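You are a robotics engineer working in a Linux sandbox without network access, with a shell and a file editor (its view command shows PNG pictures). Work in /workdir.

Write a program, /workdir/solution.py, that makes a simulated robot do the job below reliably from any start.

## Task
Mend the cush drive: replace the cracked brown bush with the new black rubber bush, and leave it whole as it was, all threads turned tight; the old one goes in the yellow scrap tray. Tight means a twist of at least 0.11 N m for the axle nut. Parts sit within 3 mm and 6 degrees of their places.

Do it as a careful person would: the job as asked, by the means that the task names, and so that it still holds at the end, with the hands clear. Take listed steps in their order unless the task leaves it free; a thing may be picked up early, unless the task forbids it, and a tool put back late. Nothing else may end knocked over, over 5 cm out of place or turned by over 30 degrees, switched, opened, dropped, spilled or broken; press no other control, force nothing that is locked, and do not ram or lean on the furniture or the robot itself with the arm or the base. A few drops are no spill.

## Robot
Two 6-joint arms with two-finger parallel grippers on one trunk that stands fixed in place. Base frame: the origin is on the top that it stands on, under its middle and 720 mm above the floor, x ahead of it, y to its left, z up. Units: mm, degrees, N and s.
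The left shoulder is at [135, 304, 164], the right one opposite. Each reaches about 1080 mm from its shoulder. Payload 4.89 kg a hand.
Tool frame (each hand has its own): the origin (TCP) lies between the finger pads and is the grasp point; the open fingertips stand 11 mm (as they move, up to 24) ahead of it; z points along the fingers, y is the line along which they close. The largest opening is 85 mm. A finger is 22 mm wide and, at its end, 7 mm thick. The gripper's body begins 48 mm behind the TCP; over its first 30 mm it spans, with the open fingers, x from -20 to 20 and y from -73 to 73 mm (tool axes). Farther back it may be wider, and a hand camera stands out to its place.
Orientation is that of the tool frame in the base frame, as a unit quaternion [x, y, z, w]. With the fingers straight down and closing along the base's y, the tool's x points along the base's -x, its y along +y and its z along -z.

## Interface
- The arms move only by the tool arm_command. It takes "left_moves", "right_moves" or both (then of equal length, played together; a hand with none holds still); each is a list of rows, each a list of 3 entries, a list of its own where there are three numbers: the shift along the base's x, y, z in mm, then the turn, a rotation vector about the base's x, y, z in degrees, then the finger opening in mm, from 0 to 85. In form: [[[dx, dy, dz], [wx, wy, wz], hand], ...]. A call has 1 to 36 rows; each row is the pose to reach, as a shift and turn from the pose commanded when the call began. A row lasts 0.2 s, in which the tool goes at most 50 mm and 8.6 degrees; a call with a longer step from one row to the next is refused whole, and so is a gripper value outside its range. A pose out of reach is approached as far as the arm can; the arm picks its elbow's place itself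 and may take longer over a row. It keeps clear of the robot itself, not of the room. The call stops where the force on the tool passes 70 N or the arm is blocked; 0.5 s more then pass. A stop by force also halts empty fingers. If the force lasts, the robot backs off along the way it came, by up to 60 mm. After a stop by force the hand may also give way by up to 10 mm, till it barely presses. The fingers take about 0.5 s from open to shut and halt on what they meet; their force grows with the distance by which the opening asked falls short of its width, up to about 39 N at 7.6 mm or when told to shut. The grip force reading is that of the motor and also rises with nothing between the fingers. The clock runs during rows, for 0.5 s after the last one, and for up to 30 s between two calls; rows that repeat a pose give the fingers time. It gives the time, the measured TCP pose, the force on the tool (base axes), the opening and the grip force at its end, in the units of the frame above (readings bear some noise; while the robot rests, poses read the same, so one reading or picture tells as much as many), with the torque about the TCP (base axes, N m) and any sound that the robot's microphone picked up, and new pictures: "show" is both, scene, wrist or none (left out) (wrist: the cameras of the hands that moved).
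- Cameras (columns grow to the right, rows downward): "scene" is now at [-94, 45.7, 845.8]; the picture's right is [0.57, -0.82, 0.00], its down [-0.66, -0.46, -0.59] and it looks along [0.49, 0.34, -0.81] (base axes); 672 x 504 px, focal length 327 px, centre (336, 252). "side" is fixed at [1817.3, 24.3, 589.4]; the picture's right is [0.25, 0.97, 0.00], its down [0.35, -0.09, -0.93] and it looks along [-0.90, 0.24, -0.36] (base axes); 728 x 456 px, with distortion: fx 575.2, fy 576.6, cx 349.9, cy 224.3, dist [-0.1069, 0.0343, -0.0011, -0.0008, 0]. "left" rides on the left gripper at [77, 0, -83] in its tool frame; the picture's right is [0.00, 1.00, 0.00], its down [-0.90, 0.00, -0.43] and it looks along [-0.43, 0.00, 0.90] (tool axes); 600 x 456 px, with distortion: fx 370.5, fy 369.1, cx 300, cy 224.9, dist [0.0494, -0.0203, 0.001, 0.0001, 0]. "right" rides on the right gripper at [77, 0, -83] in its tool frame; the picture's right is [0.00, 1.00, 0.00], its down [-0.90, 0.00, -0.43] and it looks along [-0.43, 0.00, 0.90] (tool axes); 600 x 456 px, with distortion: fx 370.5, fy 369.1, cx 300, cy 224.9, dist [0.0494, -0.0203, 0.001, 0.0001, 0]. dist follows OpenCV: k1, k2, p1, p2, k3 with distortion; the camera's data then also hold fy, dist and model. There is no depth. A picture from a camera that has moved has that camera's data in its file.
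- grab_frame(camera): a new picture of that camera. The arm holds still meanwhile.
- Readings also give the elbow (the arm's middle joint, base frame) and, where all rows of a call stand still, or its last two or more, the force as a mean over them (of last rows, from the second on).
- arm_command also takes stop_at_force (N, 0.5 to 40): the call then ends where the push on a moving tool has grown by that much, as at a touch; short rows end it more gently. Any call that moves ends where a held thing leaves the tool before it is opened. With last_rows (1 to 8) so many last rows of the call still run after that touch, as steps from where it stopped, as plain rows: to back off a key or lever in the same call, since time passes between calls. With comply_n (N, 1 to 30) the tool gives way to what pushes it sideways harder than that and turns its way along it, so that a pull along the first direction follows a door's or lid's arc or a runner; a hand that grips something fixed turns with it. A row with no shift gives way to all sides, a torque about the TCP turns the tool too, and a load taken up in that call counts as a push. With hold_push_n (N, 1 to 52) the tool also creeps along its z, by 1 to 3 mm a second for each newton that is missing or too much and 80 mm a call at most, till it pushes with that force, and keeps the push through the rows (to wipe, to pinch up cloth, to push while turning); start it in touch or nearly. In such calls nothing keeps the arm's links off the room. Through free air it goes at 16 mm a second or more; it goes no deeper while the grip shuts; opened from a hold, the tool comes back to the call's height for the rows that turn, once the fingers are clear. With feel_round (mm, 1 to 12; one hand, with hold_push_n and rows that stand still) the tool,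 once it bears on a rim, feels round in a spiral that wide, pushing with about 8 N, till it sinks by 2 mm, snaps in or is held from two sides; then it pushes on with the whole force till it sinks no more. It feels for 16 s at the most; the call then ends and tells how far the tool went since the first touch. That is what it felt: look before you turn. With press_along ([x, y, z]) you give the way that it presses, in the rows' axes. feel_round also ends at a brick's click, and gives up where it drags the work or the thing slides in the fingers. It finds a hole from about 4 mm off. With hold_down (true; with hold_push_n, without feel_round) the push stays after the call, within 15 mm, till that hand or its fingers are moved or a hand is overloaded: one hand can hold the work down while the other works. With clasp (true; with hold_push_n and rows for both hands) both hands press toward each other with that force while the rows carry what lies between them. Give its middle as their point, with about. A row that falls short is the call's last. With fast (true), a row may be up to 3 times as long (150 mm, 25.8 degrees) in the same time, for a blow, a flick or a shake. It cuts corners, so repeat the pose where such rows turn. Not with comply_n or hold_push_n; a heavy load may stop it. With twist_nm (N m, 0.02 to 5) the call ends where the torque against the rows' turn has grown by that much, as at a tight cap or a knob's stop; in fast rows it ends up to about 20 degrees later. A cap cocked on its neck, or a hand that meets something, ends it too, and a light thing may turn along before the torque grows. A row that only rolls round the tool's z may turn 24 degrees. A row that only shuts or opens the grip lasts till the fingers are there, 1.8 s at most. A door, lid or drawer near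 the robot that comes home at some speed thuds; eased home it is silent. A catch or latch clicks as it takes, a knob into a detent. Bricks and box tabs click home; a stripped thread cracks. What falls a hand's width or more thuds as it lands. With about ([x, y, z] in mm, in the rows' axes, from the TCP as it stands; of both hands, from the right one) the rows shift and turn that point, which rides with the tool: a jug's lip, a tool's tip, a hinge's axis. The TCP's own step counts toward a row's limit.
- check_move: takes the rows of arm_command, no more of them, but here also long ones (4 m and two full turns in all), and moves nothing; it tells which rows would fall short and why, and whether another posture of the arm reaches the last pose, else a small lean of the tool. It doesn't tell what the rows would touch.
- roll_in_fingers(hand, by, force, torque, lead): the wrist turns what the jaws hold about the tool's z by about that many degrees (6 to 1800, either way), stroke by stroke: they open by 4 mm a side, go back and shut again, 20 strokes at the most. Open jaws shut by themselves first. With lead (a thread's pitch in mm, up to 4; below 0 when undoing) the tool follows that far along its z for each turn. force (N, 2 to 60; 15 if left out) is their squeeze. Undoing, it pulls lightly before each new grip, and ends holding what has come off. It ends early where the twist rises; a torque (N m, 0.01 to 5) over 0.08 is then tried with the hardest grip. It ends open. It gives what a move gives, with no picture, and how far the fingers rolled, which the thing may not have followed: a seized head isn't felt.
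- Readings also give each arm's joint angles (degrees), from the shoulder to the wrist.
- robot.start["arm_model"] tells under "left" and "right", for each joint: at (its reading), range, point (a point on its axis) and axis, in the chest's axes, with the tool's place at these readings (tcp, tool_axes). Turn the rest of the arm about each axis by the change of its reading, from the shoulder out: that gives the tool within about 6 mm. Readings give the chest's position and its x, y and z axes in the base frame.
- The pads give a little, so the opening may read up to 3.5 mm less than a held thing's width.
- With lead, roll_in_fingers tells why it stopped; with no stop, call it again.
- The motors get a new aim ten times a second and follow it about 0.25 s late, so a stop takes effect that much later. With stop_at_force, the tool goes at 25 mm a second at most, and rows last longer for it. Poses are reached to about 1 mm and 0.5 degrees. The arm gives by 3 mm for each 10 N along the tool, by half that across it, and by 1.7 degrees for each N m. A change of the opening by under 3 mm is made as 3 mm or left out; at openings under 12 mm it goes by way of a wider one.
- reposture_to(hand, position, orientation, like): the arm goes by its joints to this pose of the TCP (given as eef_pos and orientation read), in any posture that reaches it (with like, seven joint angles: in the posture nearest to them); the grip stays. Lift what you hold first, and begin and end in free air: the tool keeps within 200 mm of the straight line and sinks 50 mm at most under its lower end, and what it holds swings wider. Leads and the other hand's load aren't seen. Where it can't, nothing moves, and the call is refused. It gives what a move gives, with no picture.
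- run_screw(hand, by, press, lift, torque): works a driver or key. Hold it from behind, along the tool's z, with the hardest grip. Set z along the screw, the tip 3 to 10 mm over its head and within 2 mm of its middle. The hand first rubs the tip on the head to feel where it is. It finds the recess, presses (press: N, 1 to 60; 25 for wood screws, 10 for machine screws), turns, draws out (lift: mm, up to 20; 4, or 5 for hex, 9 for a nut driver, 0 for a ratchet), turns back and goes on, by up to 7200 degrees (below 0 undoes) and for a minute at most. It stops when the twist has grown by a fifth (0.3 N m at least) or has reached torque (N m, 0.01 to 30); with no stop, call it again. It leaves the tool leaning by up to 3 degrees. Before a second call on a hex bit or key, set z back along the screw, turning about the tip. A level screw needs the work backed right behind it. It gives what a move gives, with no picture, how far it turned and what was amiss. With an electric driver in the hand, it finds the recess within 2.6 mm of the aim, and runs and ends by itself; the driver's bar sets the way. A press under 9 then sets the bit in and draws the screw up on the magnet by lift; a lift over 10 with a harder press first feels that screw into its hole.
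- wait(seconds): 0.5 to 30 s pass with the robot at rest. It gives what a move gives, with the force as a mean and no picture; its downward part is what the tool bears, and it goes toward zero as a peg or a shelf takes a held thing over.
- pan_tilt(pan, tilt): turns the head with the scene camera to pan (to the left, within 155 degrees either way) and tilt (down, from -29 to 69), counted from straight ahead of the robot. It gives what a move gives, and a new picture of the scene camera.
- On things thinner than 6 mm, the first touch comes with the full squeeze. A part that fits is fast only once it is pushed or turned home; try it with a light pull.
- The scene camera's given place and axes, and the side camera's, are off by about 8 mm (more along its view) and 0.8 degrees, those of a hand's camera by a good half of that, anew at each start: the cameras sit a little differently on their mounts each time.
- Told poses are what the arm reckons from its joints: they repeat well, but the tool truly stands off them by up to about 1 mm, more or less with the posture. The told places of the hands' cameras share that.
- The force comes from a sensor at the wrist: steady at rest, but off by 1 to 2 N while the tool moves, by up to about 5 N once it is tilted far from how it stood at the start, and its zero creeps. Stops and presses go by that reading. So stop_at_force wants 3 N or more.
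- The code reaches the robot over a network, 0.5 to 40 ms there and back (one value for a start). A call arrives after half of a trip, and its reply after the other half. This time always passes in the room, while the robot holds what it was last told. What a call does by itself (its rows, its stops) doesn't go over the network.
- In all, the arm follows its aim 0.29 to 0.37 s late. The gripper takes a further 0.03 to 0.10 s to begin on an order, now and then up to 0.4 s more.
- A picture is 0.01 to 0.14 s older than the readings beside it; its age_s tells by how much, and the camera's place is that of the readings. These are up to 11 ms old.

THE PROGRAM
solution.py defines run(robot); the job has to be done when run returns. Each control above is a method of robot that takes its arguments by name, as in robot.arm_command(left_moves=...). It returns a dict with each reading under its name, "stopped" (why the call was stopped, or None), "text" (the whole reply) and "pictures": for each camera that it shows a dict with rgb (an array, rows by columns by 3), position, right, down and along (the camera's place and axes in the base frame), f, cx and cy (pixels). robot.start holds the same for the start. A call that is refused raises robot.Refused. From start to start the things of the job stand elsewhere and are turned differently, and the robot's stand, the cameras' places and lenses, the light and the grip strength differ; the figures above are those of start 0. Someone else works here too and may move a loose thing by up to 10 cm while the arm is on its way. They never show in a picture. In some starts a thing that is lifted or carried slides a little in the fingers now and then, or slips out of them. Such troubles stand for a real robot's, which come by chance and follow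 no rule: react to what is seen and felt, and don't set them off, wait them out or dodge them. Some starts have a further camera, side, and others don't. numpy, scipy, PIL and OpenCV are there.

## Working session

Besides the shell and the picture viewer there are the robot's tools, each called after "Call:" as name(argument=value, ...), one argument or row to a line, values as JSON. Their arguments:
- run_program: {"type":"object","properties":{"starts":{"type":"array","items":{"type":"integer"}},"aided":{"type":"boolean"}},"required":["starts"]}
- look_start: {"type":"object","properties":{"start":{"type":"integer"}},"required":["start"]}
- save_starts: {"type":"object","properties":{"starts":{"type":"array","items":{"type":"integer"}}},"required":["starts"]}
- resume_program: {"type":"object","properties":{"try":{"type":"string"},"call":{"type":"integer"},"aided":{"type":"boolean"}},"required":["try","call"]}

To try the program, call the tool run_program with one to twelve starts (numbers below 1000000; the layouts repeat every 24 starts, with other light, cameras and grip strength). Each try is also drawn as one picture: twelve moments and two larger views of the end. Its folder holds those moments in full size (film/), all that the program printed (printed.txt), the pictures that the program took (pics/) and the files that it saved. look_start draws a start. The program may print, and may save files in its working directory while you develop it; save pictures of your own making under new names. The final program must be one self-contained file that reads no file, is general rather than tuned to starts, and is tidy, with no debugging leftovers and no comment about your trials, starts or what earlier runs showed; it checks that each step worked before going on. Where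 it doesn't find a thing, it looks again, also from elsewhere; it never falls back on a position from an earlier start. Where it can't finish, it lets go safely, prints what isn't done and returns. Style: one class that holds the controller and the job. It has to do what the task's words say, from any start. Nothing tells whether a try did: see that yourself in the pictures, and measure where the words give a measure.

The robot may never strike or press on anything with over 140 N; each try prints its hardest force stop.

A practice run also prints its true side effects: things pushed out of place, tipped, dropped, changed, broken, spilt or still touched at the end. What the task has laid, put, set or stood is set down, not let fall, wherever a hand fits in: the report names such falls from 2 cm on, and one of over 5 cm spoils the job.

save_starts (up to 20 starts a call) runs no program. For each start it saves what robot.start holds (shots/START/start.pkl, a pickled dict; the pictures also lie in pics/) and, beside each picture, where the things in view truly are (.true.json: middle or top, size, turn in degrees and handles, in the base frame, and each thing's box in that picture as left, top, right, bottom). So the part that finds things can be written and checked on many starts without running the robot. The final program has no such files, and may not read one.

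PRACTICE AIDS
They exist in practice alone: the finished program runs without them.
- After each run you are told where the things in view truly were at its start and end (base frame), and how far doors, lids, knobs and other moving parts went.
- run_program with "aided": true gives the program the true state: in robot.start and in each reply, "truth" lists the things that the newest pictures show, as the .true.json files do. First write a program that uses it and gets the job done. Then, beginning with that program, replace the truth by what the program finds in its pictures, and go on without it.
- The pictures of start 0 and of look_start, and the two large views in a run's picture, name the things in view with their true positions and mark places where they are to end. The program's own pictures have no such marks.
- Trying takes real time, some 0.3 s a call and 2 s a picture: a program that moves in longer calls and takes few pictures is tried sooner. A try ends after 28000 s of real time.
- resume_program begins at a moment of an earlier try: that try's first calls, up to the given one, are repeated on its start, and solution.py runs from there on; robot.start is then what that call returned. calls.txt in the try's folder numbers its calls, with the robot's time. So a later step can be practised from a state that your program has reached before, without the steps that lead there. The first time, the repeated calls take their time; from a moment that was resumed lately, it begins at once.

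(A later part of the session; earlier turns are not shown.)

View /workdir/tmp/a.png

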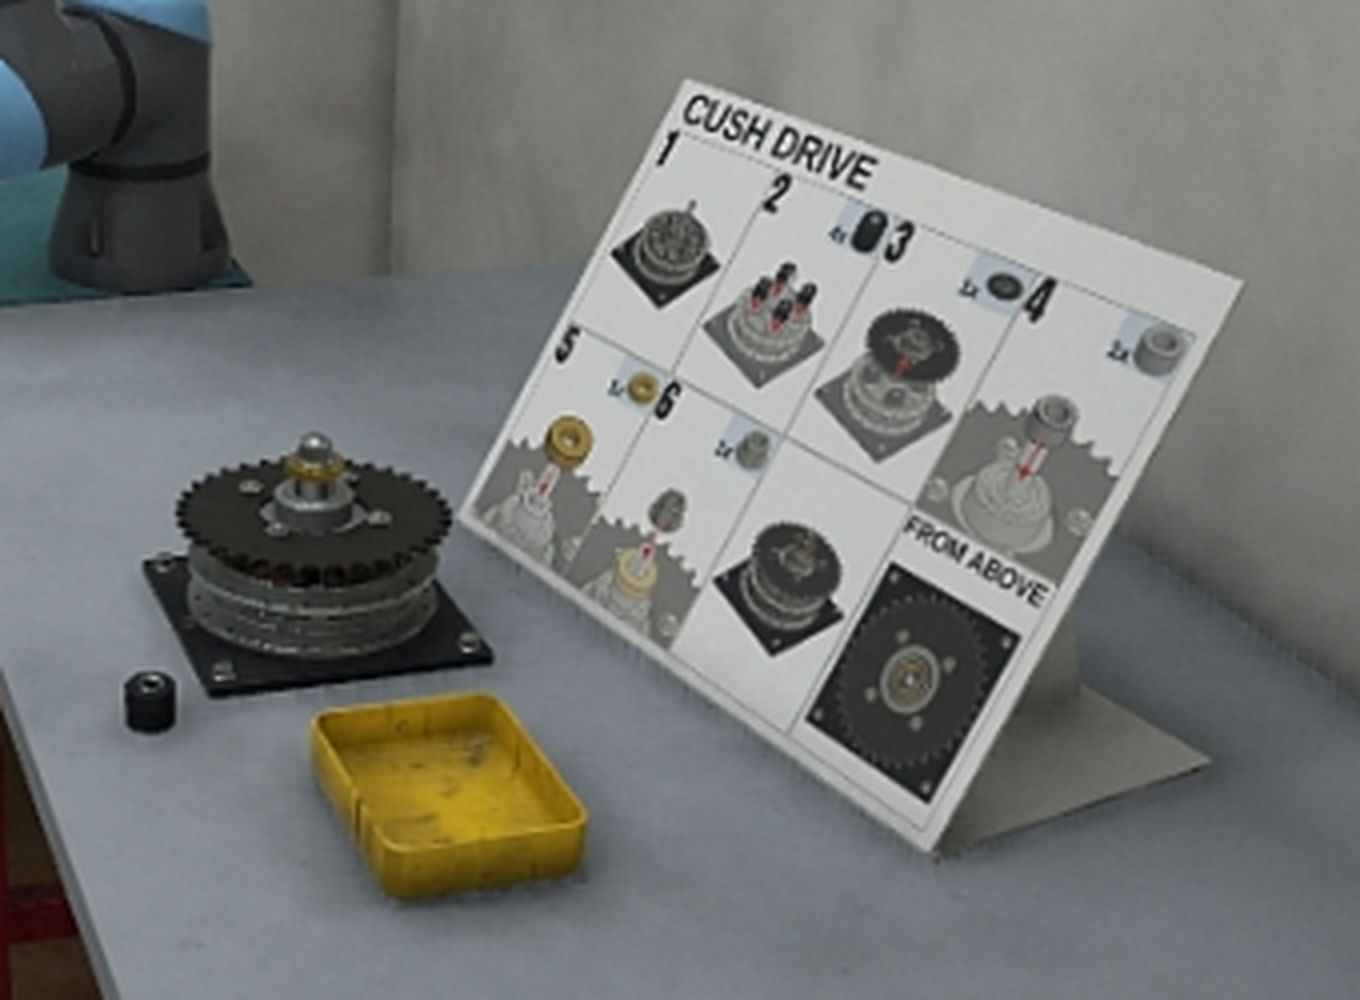

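View /workdir/tmp/m_scene0.png

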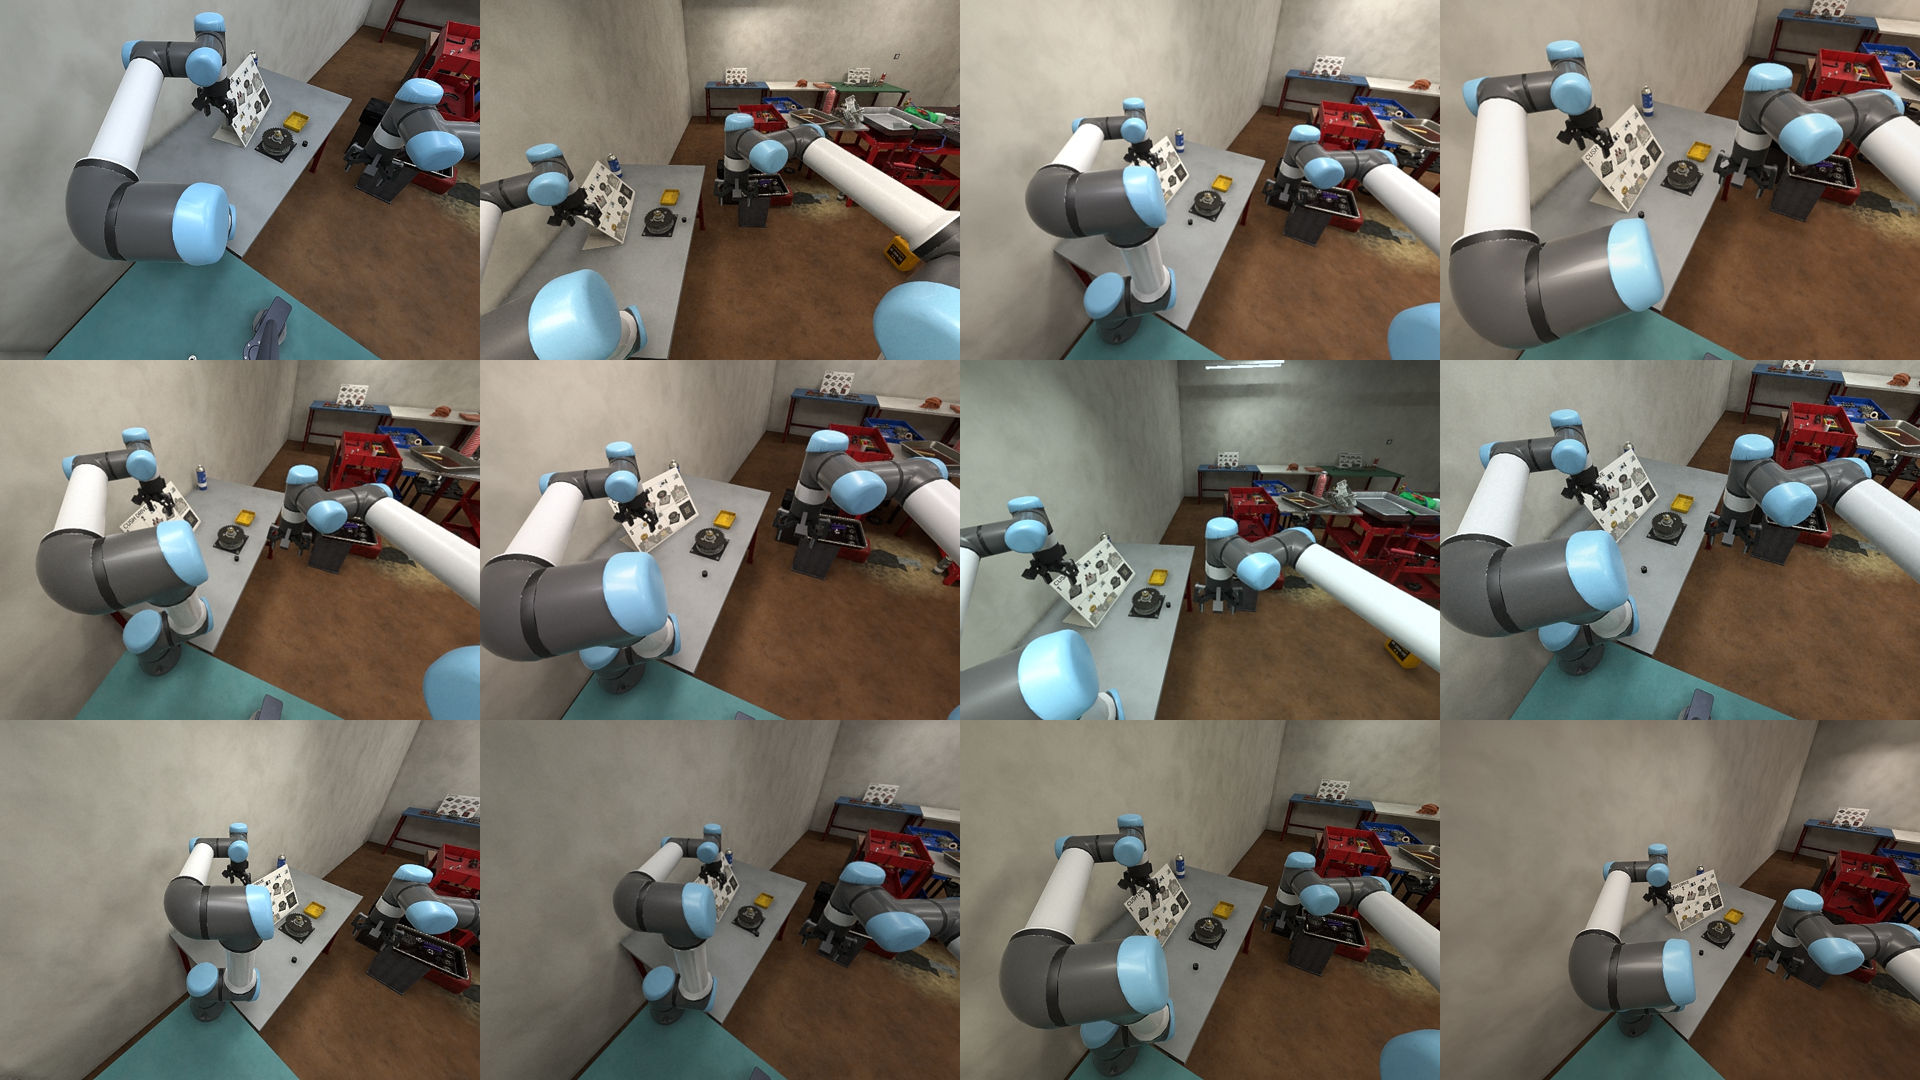

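View /workdir/tmp/m_side1.png

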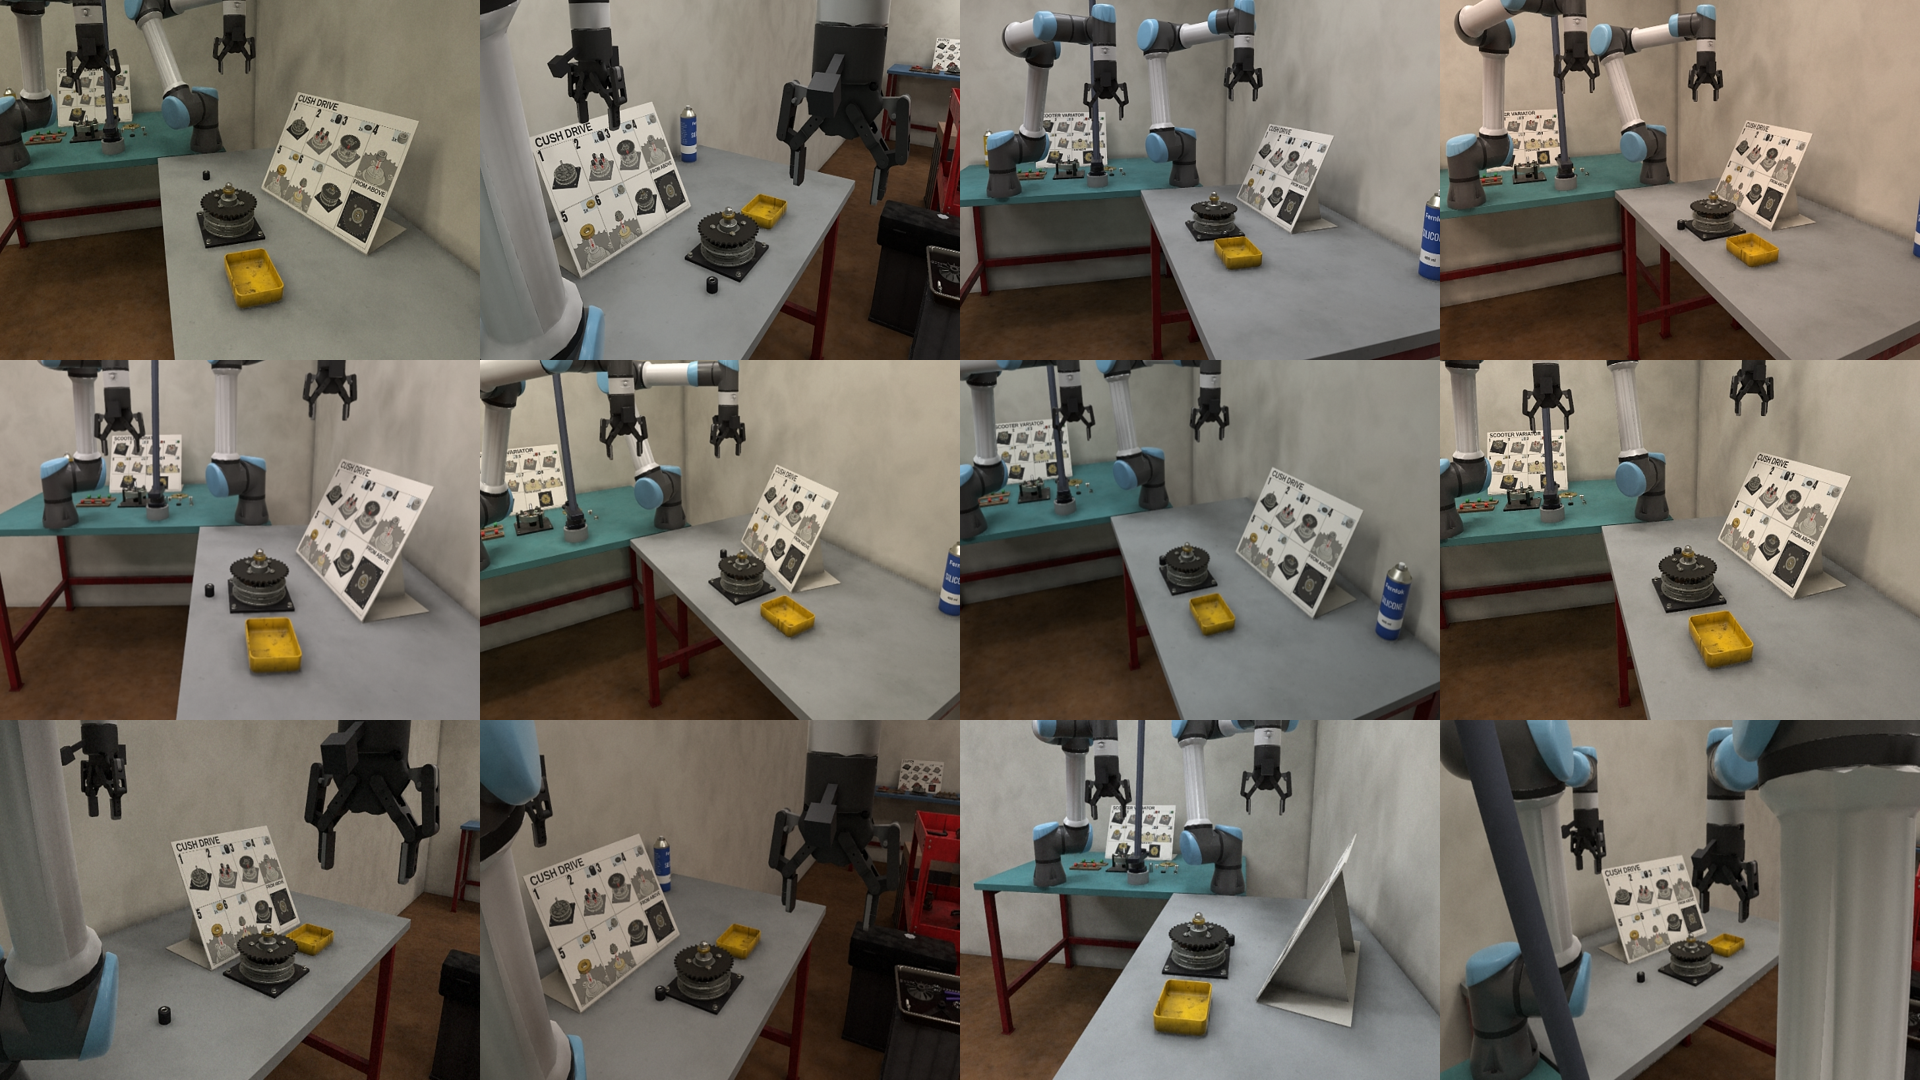

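```bash
cd /workdir; mkdir -p dev; cat > dev/base.py <<'EOF'
import numpy as np, cv2, pickle, json
from scipy.spatial.transform import Rotation as Rot
DOWN = np.diag([-1., 1., -1.])
def Rz(d): return Rot.from_euler('z', d, degrees=True).as_matrix()
def Ry(d): return Rot.from_euler('y', d, degrees=True).as_matrix()
def Rx(d): return Rot.from_euler('x', d, degrees=True).as_matrix()
class B:
    def __init__(s, robot):
        s.r = robot; s.last = robot.start; s.grip = robot.start['left_opening']; s.grip=min(85,s.grip); s.n=0
    @property
    def p(s): return np.array(s.last['left_eef_pos'], float)
    @property
    def R(s): return Rot.from_quat(s.last['left_orientation']).as_matrix()
    def log(s, tag):
        l = s.last
        print(tag, 't', l['t'], 'p', l['left_eef_pos'], 'rv', np.round(Rot.from_matrix(s.R@DOWN.T).as_rotvec(degrees=True),1), 'F', l['left_wrist_force'], 'T', l['left_ft_torque'], 'o', l['left_opening'], 'g', l['left_finger_force'], 'j', l['left_joint angles'], 'stop', l['stopped'])
        ex=[x for x in l['text'].split('\n') if not x.startswith(('t:','left_','right_','chest','head'))]
        if ex: print('     ', ex)
    def cmd(s, rows, **k):
        s.last = s.r.arm_command(left_moves=[[list(map(float,a)), list(map(float,b)), float(c)] for a,b,c in rows], **k)
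        s.grip = rows[-1][2]
        return s.last
    def go(s, p=None, R=None, grip=None, step=40, astep=8, tag='go', **k):
        p = s.p if p is None else np.array(p, float); R = s.R if R is None else R
        g = s.grip if grip is None else grip
        while True:
            d = p - s.p; w = Rot.from_matrix(R @ s.R.T).as_rotvec(degrees=True)
            n = int(max(1, np.ceil(np.linalg.norm(d)/step), np.ceil(np.linalg.norm(w)/astep)))
            m = min(n, 36)
            s.cmd([(d*(i+1)/n, w*(i+1)/n, g) for i in range(m)], **k)
            if m == n or s.last['stopped']: break
        s.log(tag)
        return s.last
    def rel(s, d, w=(0,0,0), grip=None, n=1, tag='rel', **k):
        g = s.grip if grip is None else grip
        s.cmd([(np.array(d)*(i+1)/n, np.array(w)*(i+1)/n, g) for i in range(n)], **k); s.log(tag); return s.last
    def setgrip(s, g):
        s.cmd([((0,0,0),(0,0,0),g)]*2); s.log('grip')
    def shot(s, name, cam='left'):
        r = s.r.grab_frame(camera=cam)
        pic = r['pictures'][cam]
        pickle.dump(dict(pic=pic, tcp=s.p, R=s.R, truth=r.get('truth')), open(name+'.pkl','wb'))
        cv2.imwrite(name+'.png', pic['rgb'][..., ::-1])
        return pic
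    def view(s, target, dist, yaw=0, pitch=0, name=None, off=0):
        R = Rz(yaw) @ Ry(pitch) @ DOWN
        along = R @ np.array([-0.43, 0, 0.903]); up = R @ np.array([0.903,0,0.43])
        cam = np.array(target) - along*dist - up*off
        s.go(cam - R @ np.array([77, 0, -83]), R, tag='view')
        if name: return s.shot(name)
    def truth(s, names=None):
        t = s.last.get('truth')
        return t
EOF
cat > dev/e1.py <<'EOF'
def run(robot):
    b = B(robot)
    print(robot.start.get('truth'))
    H = np.array([700,375,0.])
    b.go([520,375,330], DOWN)
    b.shot('v0')
    b.view(H+[0,0,80], 260, 0, 25.5, 'top', off=30)
    b.view(H+[0,0,90], 170, 0, 0, 'obl', off=20)
    b.view(H+[0,0,70], 230, 0, -35, 'low', off=40)
    b.go([520,375,250], DOWN)
    b.view([795,260,12], 170, 0, 0, 'bush', off=20)
    b.go([700,330,280], DOWN)
    b.view([700,590,130], 330, 90, -25, 'leaf', off=40)
    b.view([600,590,130], 250, 90, -25, 'leaf1', off=30)
    b.view([790,590,130], 250, 90, -25, 'leaf2', off=30)
EOF
cat dev/base.py dev/e1.py > solution.py
```

```text
(no output)
```

Call:
run_program(
  starts=[0],
  aided=true,
)

```text
start 0: the program ran to its end; ended at 21 s after 18 calls; force stops 0; side effects: none; picture: runs/003_start0/film.png
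truly, at the start (base frame, mm): sprocket carrier middle [700.0, 375.0, 59.0], turned 0.0 degrees; wheel spacer middle [700.0, 375.0, 83.0], turned 0.0 degrees; thick axle washer middle [700.0, 375.0, 93.0], turned 0.0 degrees; black rubber bush middle [795.0, 260.0, 12.0], turned 150.0 degrees; axle nut middle [700.0, 375.0, 102.0], turned 0.0 degrees; cracked brown bush middle [728.0, 347.0, 44.0], turned 0.0 degrees; scrap top [920.0, 375.0, 4.0], turned 0.0 degrees
truly, at the end (base frame, mm): sprocket carrier middle [700.0, 375.0, 59.0], turned 0.0 degrees; wheel spacer middle [700.0, 375.0, 83.0], turned 0.0 degrees; thick axle washer middle [700.0, 375.0, 93.0], turned 0.0 degrees; black rubber bush middle [795.0, 260.0, 12.0], turned 150.0 degrees; axle nut middle [700.0, 375.0, 102.0], turned 0.0 degrees; cracked brown bush middle [728.0, 347.0, 44.0], turned 0.0 degrees; scrap top [920.0, 375.0, 4.0], turned 0.0 degrees; leaflet middle [789.0, 634.0, 133.0], turned 12.0 degrees; yellow scrap tray middle [920.0, 375.0, 15.0], turned 0.0 degrees
lt': 0, 'foot_top_z': [32.0, 56.0]}, {'name': 'scrap', 'top': [920.0, 375.0, 4.0], 'size': [124.0, 94.0], 'yaw': 0.0}]
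go t 1.8 p [519.9, 374.3, 329.9] rv [ 0.1  0.  -0.1] F [-0.2, 0.4, 0.0] T [-0.07, -0.02, 0.0] o 85.3 g 0.0 j [-11.1, -6.7, 0.0, 98.8, 92.0, 90.1, -11.2] stop None
      ["left joints allow a turn about the tool's z of: [160.0, -180.0]"]
view t 3.9 p [764.3, 375.4, 231.7] rv [ 0.1 25.7  0.2] F [0.6, -0.9, -0.7] T [0.12, 0.11, -0.02] o 85.3 g 0.1 j [-6.4, 48.7, 0.0, 34.2, 57.5, 92.8, -5.5] stop None
      ["left joints allow a turn about the tool's z of: [170.0, -180.0]"]
view t 5.4 p [721.5, 375.2, 169.4] rv [-0.2 -0.3 -0.2] F [0.1, 0.2, 0.2] T [-0.01, 0.02, 0.01] o 85.3 g 0.1 j [-7.9, 25.2, 0.0, 85.3, 110.9, 89.8, -8.0] stop None
      ["left joints allow a turn about the tool's z of: [160.0, -180.0]"]
view t 7.1 p [630.2, 375.1, 194.7] rv [  0.1 -34.9   0. ] F [-0.3, 1.2, 0.3] T [-0.13, -0.02, -0.13] o 85.3 g 0.0 j [-12.0, 4.0, 0.0, 125.9, 164.2, 83.3, -9.8] stop None
      ["left joints allow a turn about the tool's z of: [160.0, -180.0]"]
go t 8.8 p [519.7, 374.9, 249.9] rv [ 0.  -0.1  0. ] F [0.6, 0.0, 0.0] T [0.01, 0.09, 0.0] o 85.3 g 0.0 j [-11.2, -5.2, 0.0, 109.3, 104.2, 90.0, -11.2] stop None
      ["left joints allow a turn about the tool's z of: [160.0, -180.0]"]
view t 12.0 p [817.3, 260.1, 92.0] rv [0.1 0.  0. ] F [-0.3, 0.2, -0.1] T [-0.03, -0.03, 0.0] o 85.3 g 0.0 j [2.0, 43.9, 0.0, 66.4, 110.3, 90.1, 2.0] stop None
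      ["left joints allow a turn about the tool's z of: [170.0, -170.0]"]
go t 14.8 p [700.4, 330.1, 278.9] rv [0.1 0.1 0. ] F [0.2, -0.1, -0.2] T [0.0, 0.02, -0.01] o 85.3 g 0.0 j [-3.9, 19.7, 0.0, 76.6, 96.2, 90.1, -3.9] stop None
      ["left joints allow a turn about the tool's z of: [170.0, -170.0]"]
view t 17.8 p [699.9, 465.4, 328.6] rv [ 19.3 -19.7  88.4] F [0.9, -1.7, 0.8] T [0.2, 0.06, 0.04] o 85.3 g 0.1 j [-7.0, 18.7, 0.0, 74.9, 97.1, 114.7, 82.1] stop None
      ["left joints allow a turn about the tool's z of: [250.0, -90.0]"]
view t 19.3 p [600.5, 521.0, 269.4] rv [ 19.7 -19.9  88.7] F [1.0, -1.3, 1.0] T [0.14, 0.1, 0.08] o 85.3 g 0.2 j [-14.1, 6.4, 0.0, 99.8, 112.8, 114.3, 74.7] stop None
      ["left joints allow a turn about the tool's z of: [250.0, -100.0]"]
view t 21.1 p [789.9, 520.7, 269.2] rv [ 19.7 -19.2  88.4] F [0.5, -1.5, 0.5] T [0.18, 0.04, 0.04] o 85.3 g 0.1 j [-10.5, 32.6, 0.0, 63.5, 100.6, 114.4, 78.5] stop None
      ["left joints allow a turn about the tool's z of: [250.0, -90.0]"]
```

```bash
cd /workdir; ls -R runs/003_start0; cat runs/003_start0/calls.txt | head -30; cd runs/003_start0; python3 -c "
import cv2,numpy as np
a=[cv2.imread(n+'.png') for n in ['top','obl','low','bush']]
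a=[cv2.resize(x,None,fx=1.6,fy=1.6,interpolation=cv2.INTER_CUBIC)[::-1,::-1] for x in a]
cv2.imwrite('../../tmp/a.png',np.vstack([np.hstack(a[:2]),np.hstack(a[2:])]))
a=[cv2.imread(n+'.png') for n in ['leaf','leaf1','leaf2','v0']]
a=[cv2.resize(x,None,fx=1.6,fy=1.6,interpolation=cv2.INTER_CUBIC)[::-1,::-1] for x in a]
cv2.imwrite('../../tmp/b.png',np.vstack([np.hstack(a[:2]),np.hstack(a[2:])]))
"
```

```text
runs/003_start0:
bush.pkl
bush.png
calls.txt
film
film.png
leaf.pkl
leaf.png
leaf1.pkl
leaf1.png
leaf2.pkl
leaf2.png
low.pkl
low.png
obl.pkl
obl.png
pics
printed.txt
solution.py
top.pkl
top.png
v0.pkl
v0.png

runs/003_start0/film:
00_0s.png
01_0s.png
02_5s.png
03_5s.png
04_5s.png
05_12s.png
06_12s.png
07_18s.png
08_18s.png
09_18s.png
10_21s.png
11_21s.png

runs/003_start0/pics:
000_left.json
000_left.png
000_right.json
000_right.png
000_scene.json
000_scene.png
000_side.json
000_side.png
002_left.json
002_left.png
004_left.json
004_left.png
007_left.json
007_left.png
009_left.json
009_left.png
013_left.json
013_left.png
017_left.json
017_left.png
019_left.json
019_left.png
021_left.json
021_left.png
1 1.8 s arm_command
2 1.8 s grab_frame
3 3.9 s arm_command
4 3.9 s grab_frame
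5 5.4 s arm_command
6 5.4 s grab_frame
7 7.1 s arm_command
8 7.1 s grab_frame
9 8.8 s arm_command
10 12.0 s arm_command
11 12.1 s grab_frame
12 14.8 s arm_command
13 17.8 s arm_command
14 17.8 s grab_frame
15 19.3 s arm_command
16 19.3 s grab_frame
17 21.1 s arm_command
18 21.1 s grab_frame
```

View /workdir/tmp/a.png

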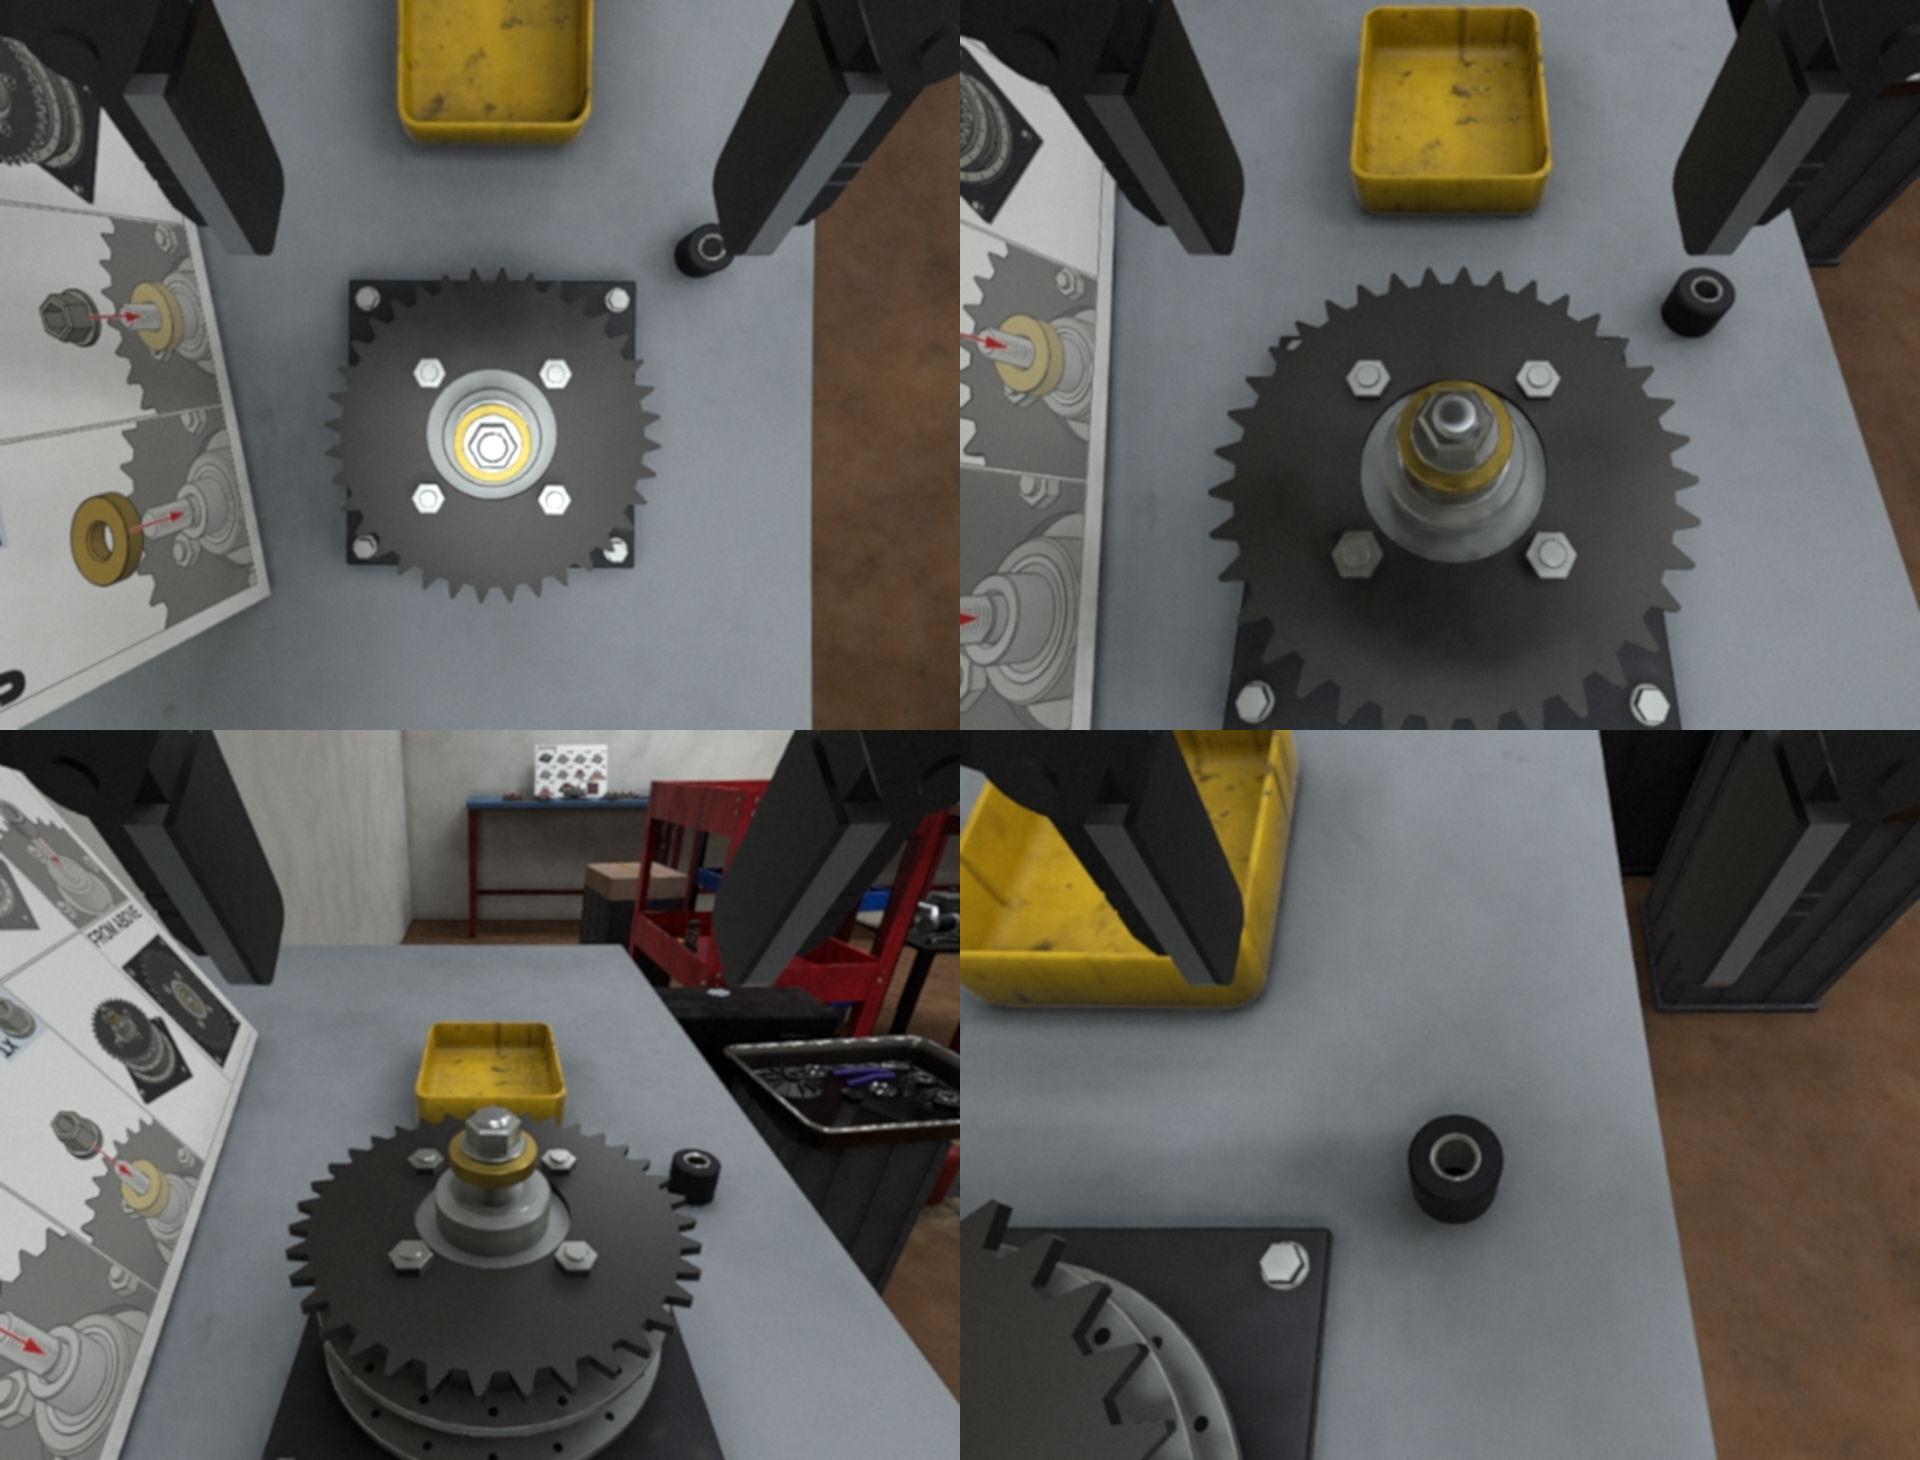

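View /workdir/tmp/b.png

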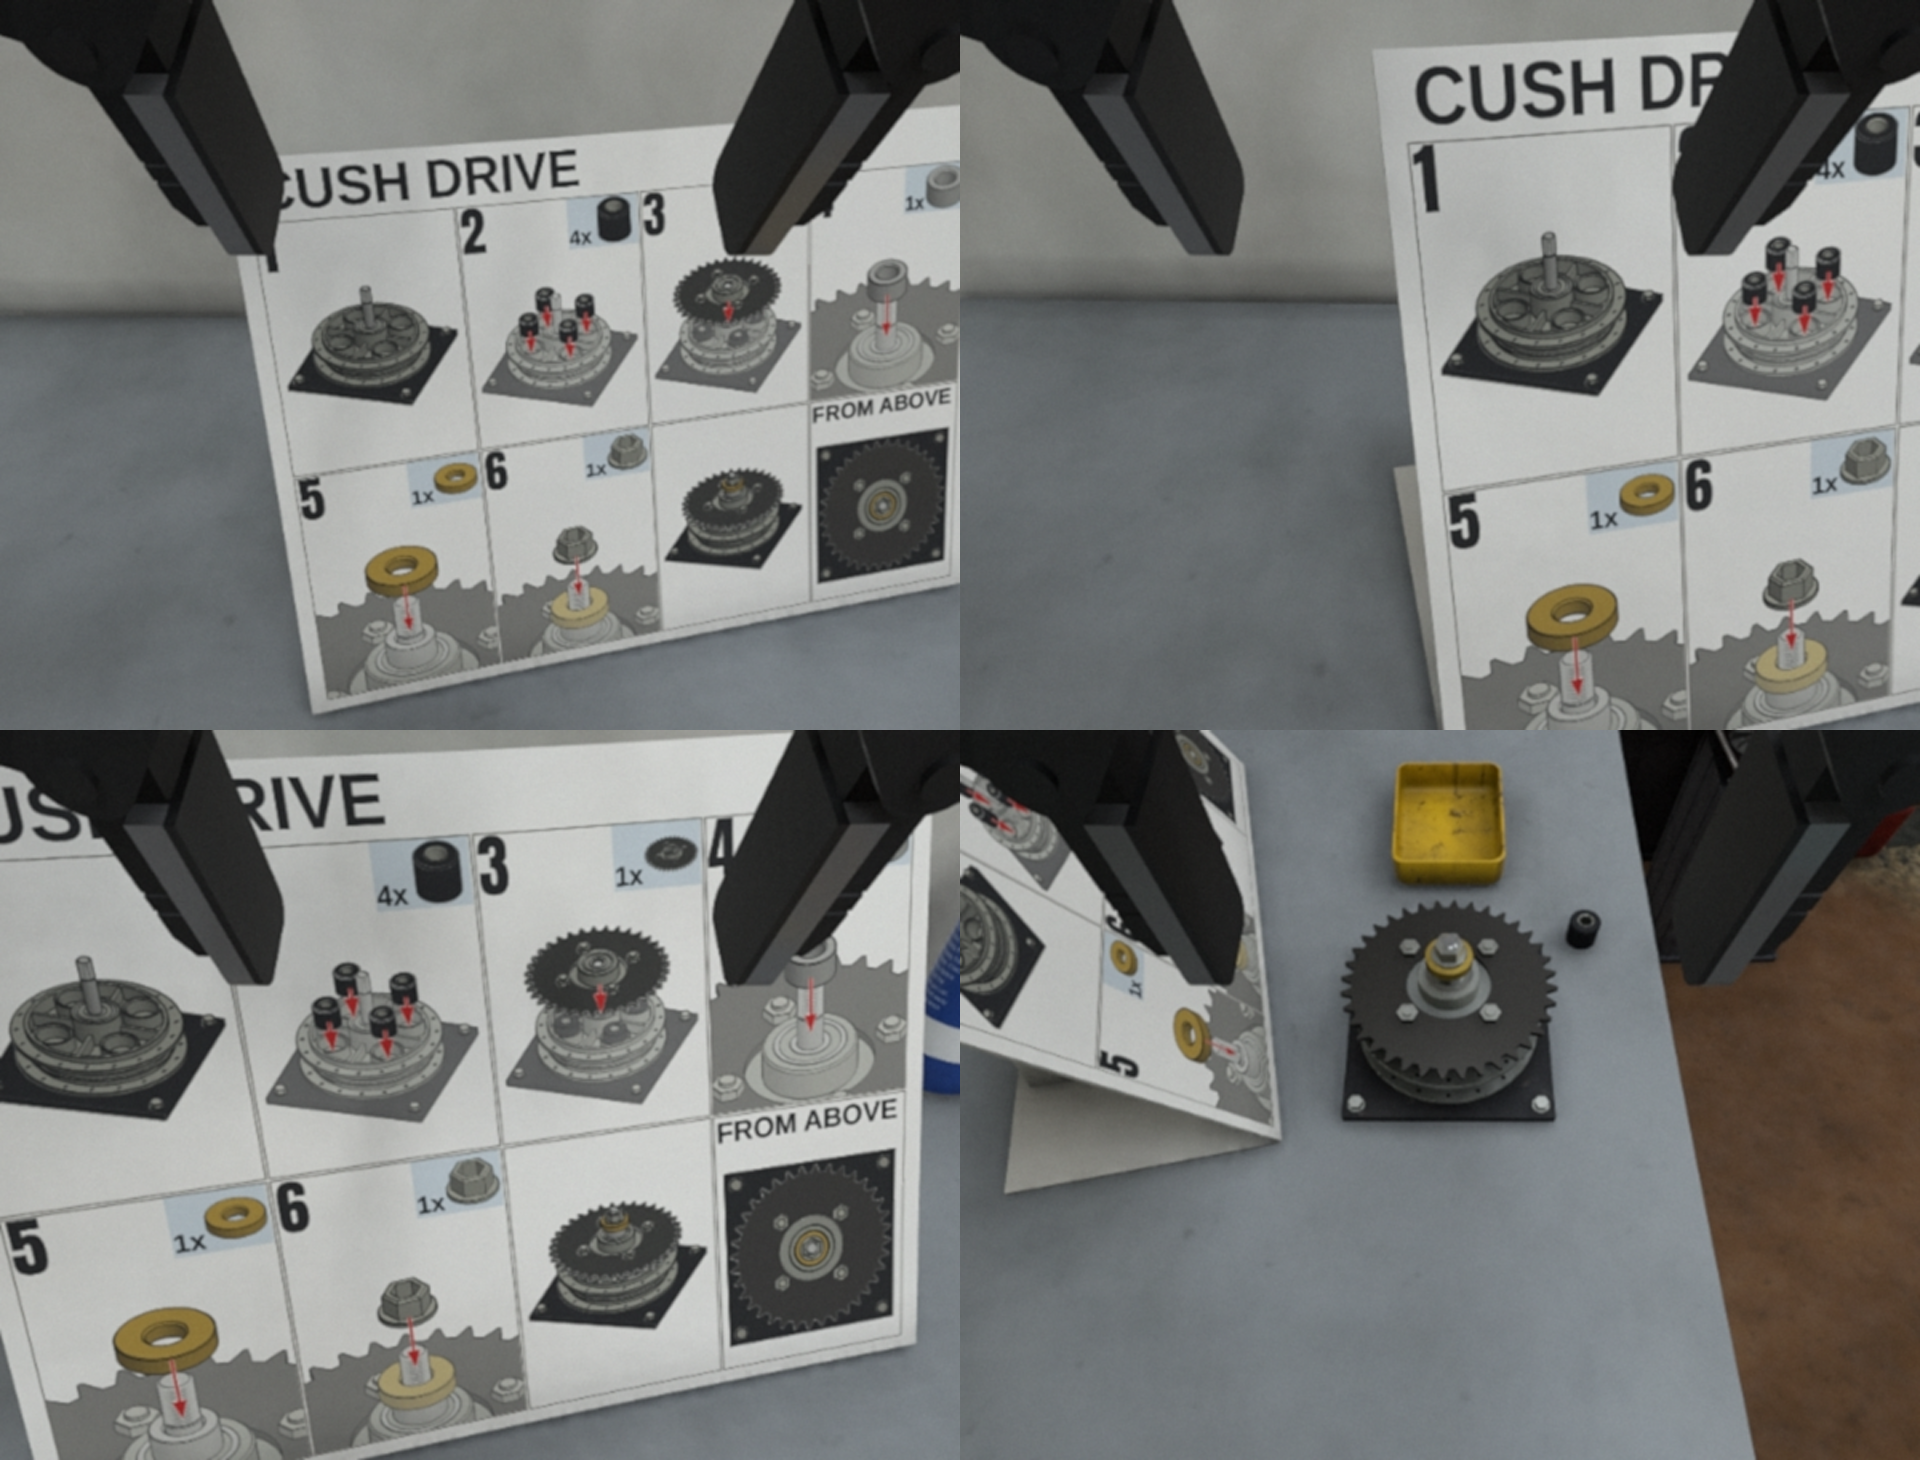

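```bash
cd /workdir; cat > dev/e2.py <<'EOF'
def tr(b, name):
    r = b.r.grab_frame(camera='left')
    for t in r['truth']:
        if name in t['name']: print('   TRUTH', t)
def run(robot):
    b = B(robot)
    H = np.array([700,375,0.])
    b.go([480,350,200], DOWN)
    for g in [85,60,45,40,32,26,20,0]:
        b.go([480,350,32], DOWN, grip=g)
        b.setgrip(g)
        b.rel([0,0,-25], n=20, stop_at_force=4, tag='touch %d'%g)
        b.last=robot.wait(seconds=0.5); b.log('w')
    b.go([480,350,200], DOWN, grip=34)
    b.go([700,375,200], DOWN)
    b.shot('n0')
    b.go([700,375,150], DOWN)
    b.shot('n1')
    b.go([700,375,124], DOWN, stop_at_force=8)
    b.shot('n2')
    b.setgrip(10)
    b.shot('n3')
    tr(b,'nut')
    for i in range(3):
        b.last = robot.roll_in_fingers(hand='left', by=-360, force=30, lead=-1.5); b.log('roll')
        tr(b,'nut')
EOF
cat dev/base.py dev/e2.py > solution.py
```

```text
(no output)
```

Call:
run_program(
  starts=[0],
  aided=true,
)

```text
start 0: the program ran to its end; ended at 167 s after 49 calls; force stops 0; side effects: none; picture: runs/004_start0/film.png
truly, at the start (base frame, mm): sprocket carrier middle [700.0, 375.0, 59.0], turned 0.0 degrees; wheel spacer middle [700.0, 375.0, 83.0], turned 0.0 degrees; thick axle washer middle [700.0, 375.0, 93.0], turned 0.0 degrees; black rubber bush middle [795.0, 260.0, 12.0], turned 150.0 degrees; axle nut middle [700.0, 375.0, 102.0], turned 0.0 degrees; cracked brown bush middle [728.0, 347.0, 44.0], turned 0.0 degrees; scrap top [920.0, 375.0, 4.0], turned 0.0 degrees
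truly, at the end (base frame, mm): sprocket carrier middle [700.0, 375.0, 59.0], turned 0.0 degrees; wheel spacer middle [700.0, 375.0, 83.0], turned 0.0 degrees; thick axle washer middle [700.0, 375.0, 93.0], turned 0.0 degrees; black rubber bush middle [795.0, 260.0, 12.0], turned 150.0 degrees; axle nut middle [700.0, 375.0, 106.0], turned 0.0 degrees; cracked brown bush middle [728.0, 347.0, 44.0], turned 0.0 degrees; scrap top [920.0, 375.0, 4.0], turned 0.0 degrees; yellow scrap tray middle [920.0, 375.0, 15.0], turned 0.0 degrees; leaflet middle [789.0, 634.0, 133.0], turned 12.0 degrees
[-0.3, -0.4, 1.0] T [0.04, -0.02, 0.01] o 0.0 g 31.1 j [-9.1, 9.8, 0.0, 134.2, 144.1, 89.6, -9.1] stop None
go t 52.8 p [479.4, 349.7, 199.6] rv [ 0.1 -0.2  0. ] F [-0.1, -0.2, -0.1] T [0.0, 0.0, -0.02] o 34.0 g 0.0 j [-8.8, -8.4, 0.0, 119.8, 111.6, 90.1, -8.8] stop None
      ["left joints allow a turn about the tool's z of: [160.0, -180.0]"]
go t 54.6 p [700.7, 375.0, 199.7] rv [0.1 0.3 0. ] F [0.0, -0.2, 0.6] T [0.01, -0.01, 0.0] o 34.0 g 0.1 j [-8.0, 21.5, 0.0, 86.0, 107.1, 90.2, -8.0] stop None
      ["left joints allow a turn about the tool's z of: [160.0, -180.0]"]
go t 55.7 p [699.8, 375.4, 150.3] rv [0.1 0.1 0. ] F [0.4, -0.2, 0.5] T [0.02, 0.06, 0.01] o 34.0 g 0.0 j [-8.0, 23.6, 0.0, 90.6, 114.1, 90.1, -8.0] stop None
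      ["left joints allow a turn about the tool's z of: [160.0, -180.0]"]
go t 57.4 p [700.1, 375.0, 124.2] rv [-0.3 -0.1  0. ] F [-0.3, -0.5, 0.7] T [0.06, -0.03, 0.01] o 34.0 g 0.2 j [-8.1, 25.1, 0.0, 92.7, 117.9, 89.7, -8.2] stop None
      ["left joints allow a turn about the tool's z of: [160.0, -180.0]"]
grip t 58.7 p [700.2, 374.8, 124.5] rv [-0.3 -0.1  0. ] F [-0.3, -0.9, 1.5] T [0.0, -0.02, 0.0] o 19.5 g 33.2 j [-8.1, 25.1, 0.0, 92.7, 117.9, 89.7, -8.2] stop None
      ["left joints allow a turn about the tool's z of: [160.0, -180.0]"]
   TRUTH {'name': 'axle nut', 'centre': [700.0, 375.0, 102.0], 'size': [24.0, 24.0, 12.0], 'yaw': 0.0, 'tilt': 0, 'foot_top_z': [96.0, 108.0]}
roll t 94.8 p [700.1, 374.8, 125.8] rv [-0.6  0.  -0.5] F [0.0, 0.0, 0.3] T [-0.01, -0.01, -0.01] o 29.6 g 0.0 j [-8.2, 25.0, 0.0, 92.5, 117.5, 89.4, -8.7] stop None
      ['fingers rolled: -360.0', 'strokes: 4']
   TRUTH {'name': 'axle nut', 'centre': [700.0, 375.0, 104.0], 'size': [24.0, 24.0, 12.0], 'yaw': 0.0, 'tilt': 0, 'foot_top_z': [98.0, 110.0]}
roll t 130.5 p [700.1, 374.9, 126.3] rv [-0.9  0.  -0.3] F [0.1, -0.2, 0.2] T [0.04, 0.02, 0.0] o 29.6 g 0.0 j [-8.4, 25.0, 0.0, 92.4, 117.2, 89.1, -8.8] stop None
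      ['fingers rolled: -360.0', 'strokes: 4']
   TRUTH {'name': 'axle nut', 'centre': [700.0, 375.0, 105.0], 'size': [24.0, 24.0, 12.0], 'yaw': 0.0, 'tilt': 0, 'foot_top_z': [99.0, 111.0]}
roll t 166.5 p [700.3, 375.3, 127.6] rv [-1.5 -0.1 -0.2] F [-0.4, 0.0, -0.2] T [0.01, -0.07, 0.01] o 29.6 g 0.1 j [-8.6, 24.8, 0.0, 92.5, 117.2, 88.5, -8.9] stop None
      ['fingers rolled: -360.0', 'strokes: 4']
   TRUTH {'name': 'axle nut', 'centre': [700.0, 375.0, 106.0], 'size': [24.0, 24.0, 12.0], 'yaw': 0.0, 'tilt': 0, 'foot_top_z': [100.0, 112.0]}
```

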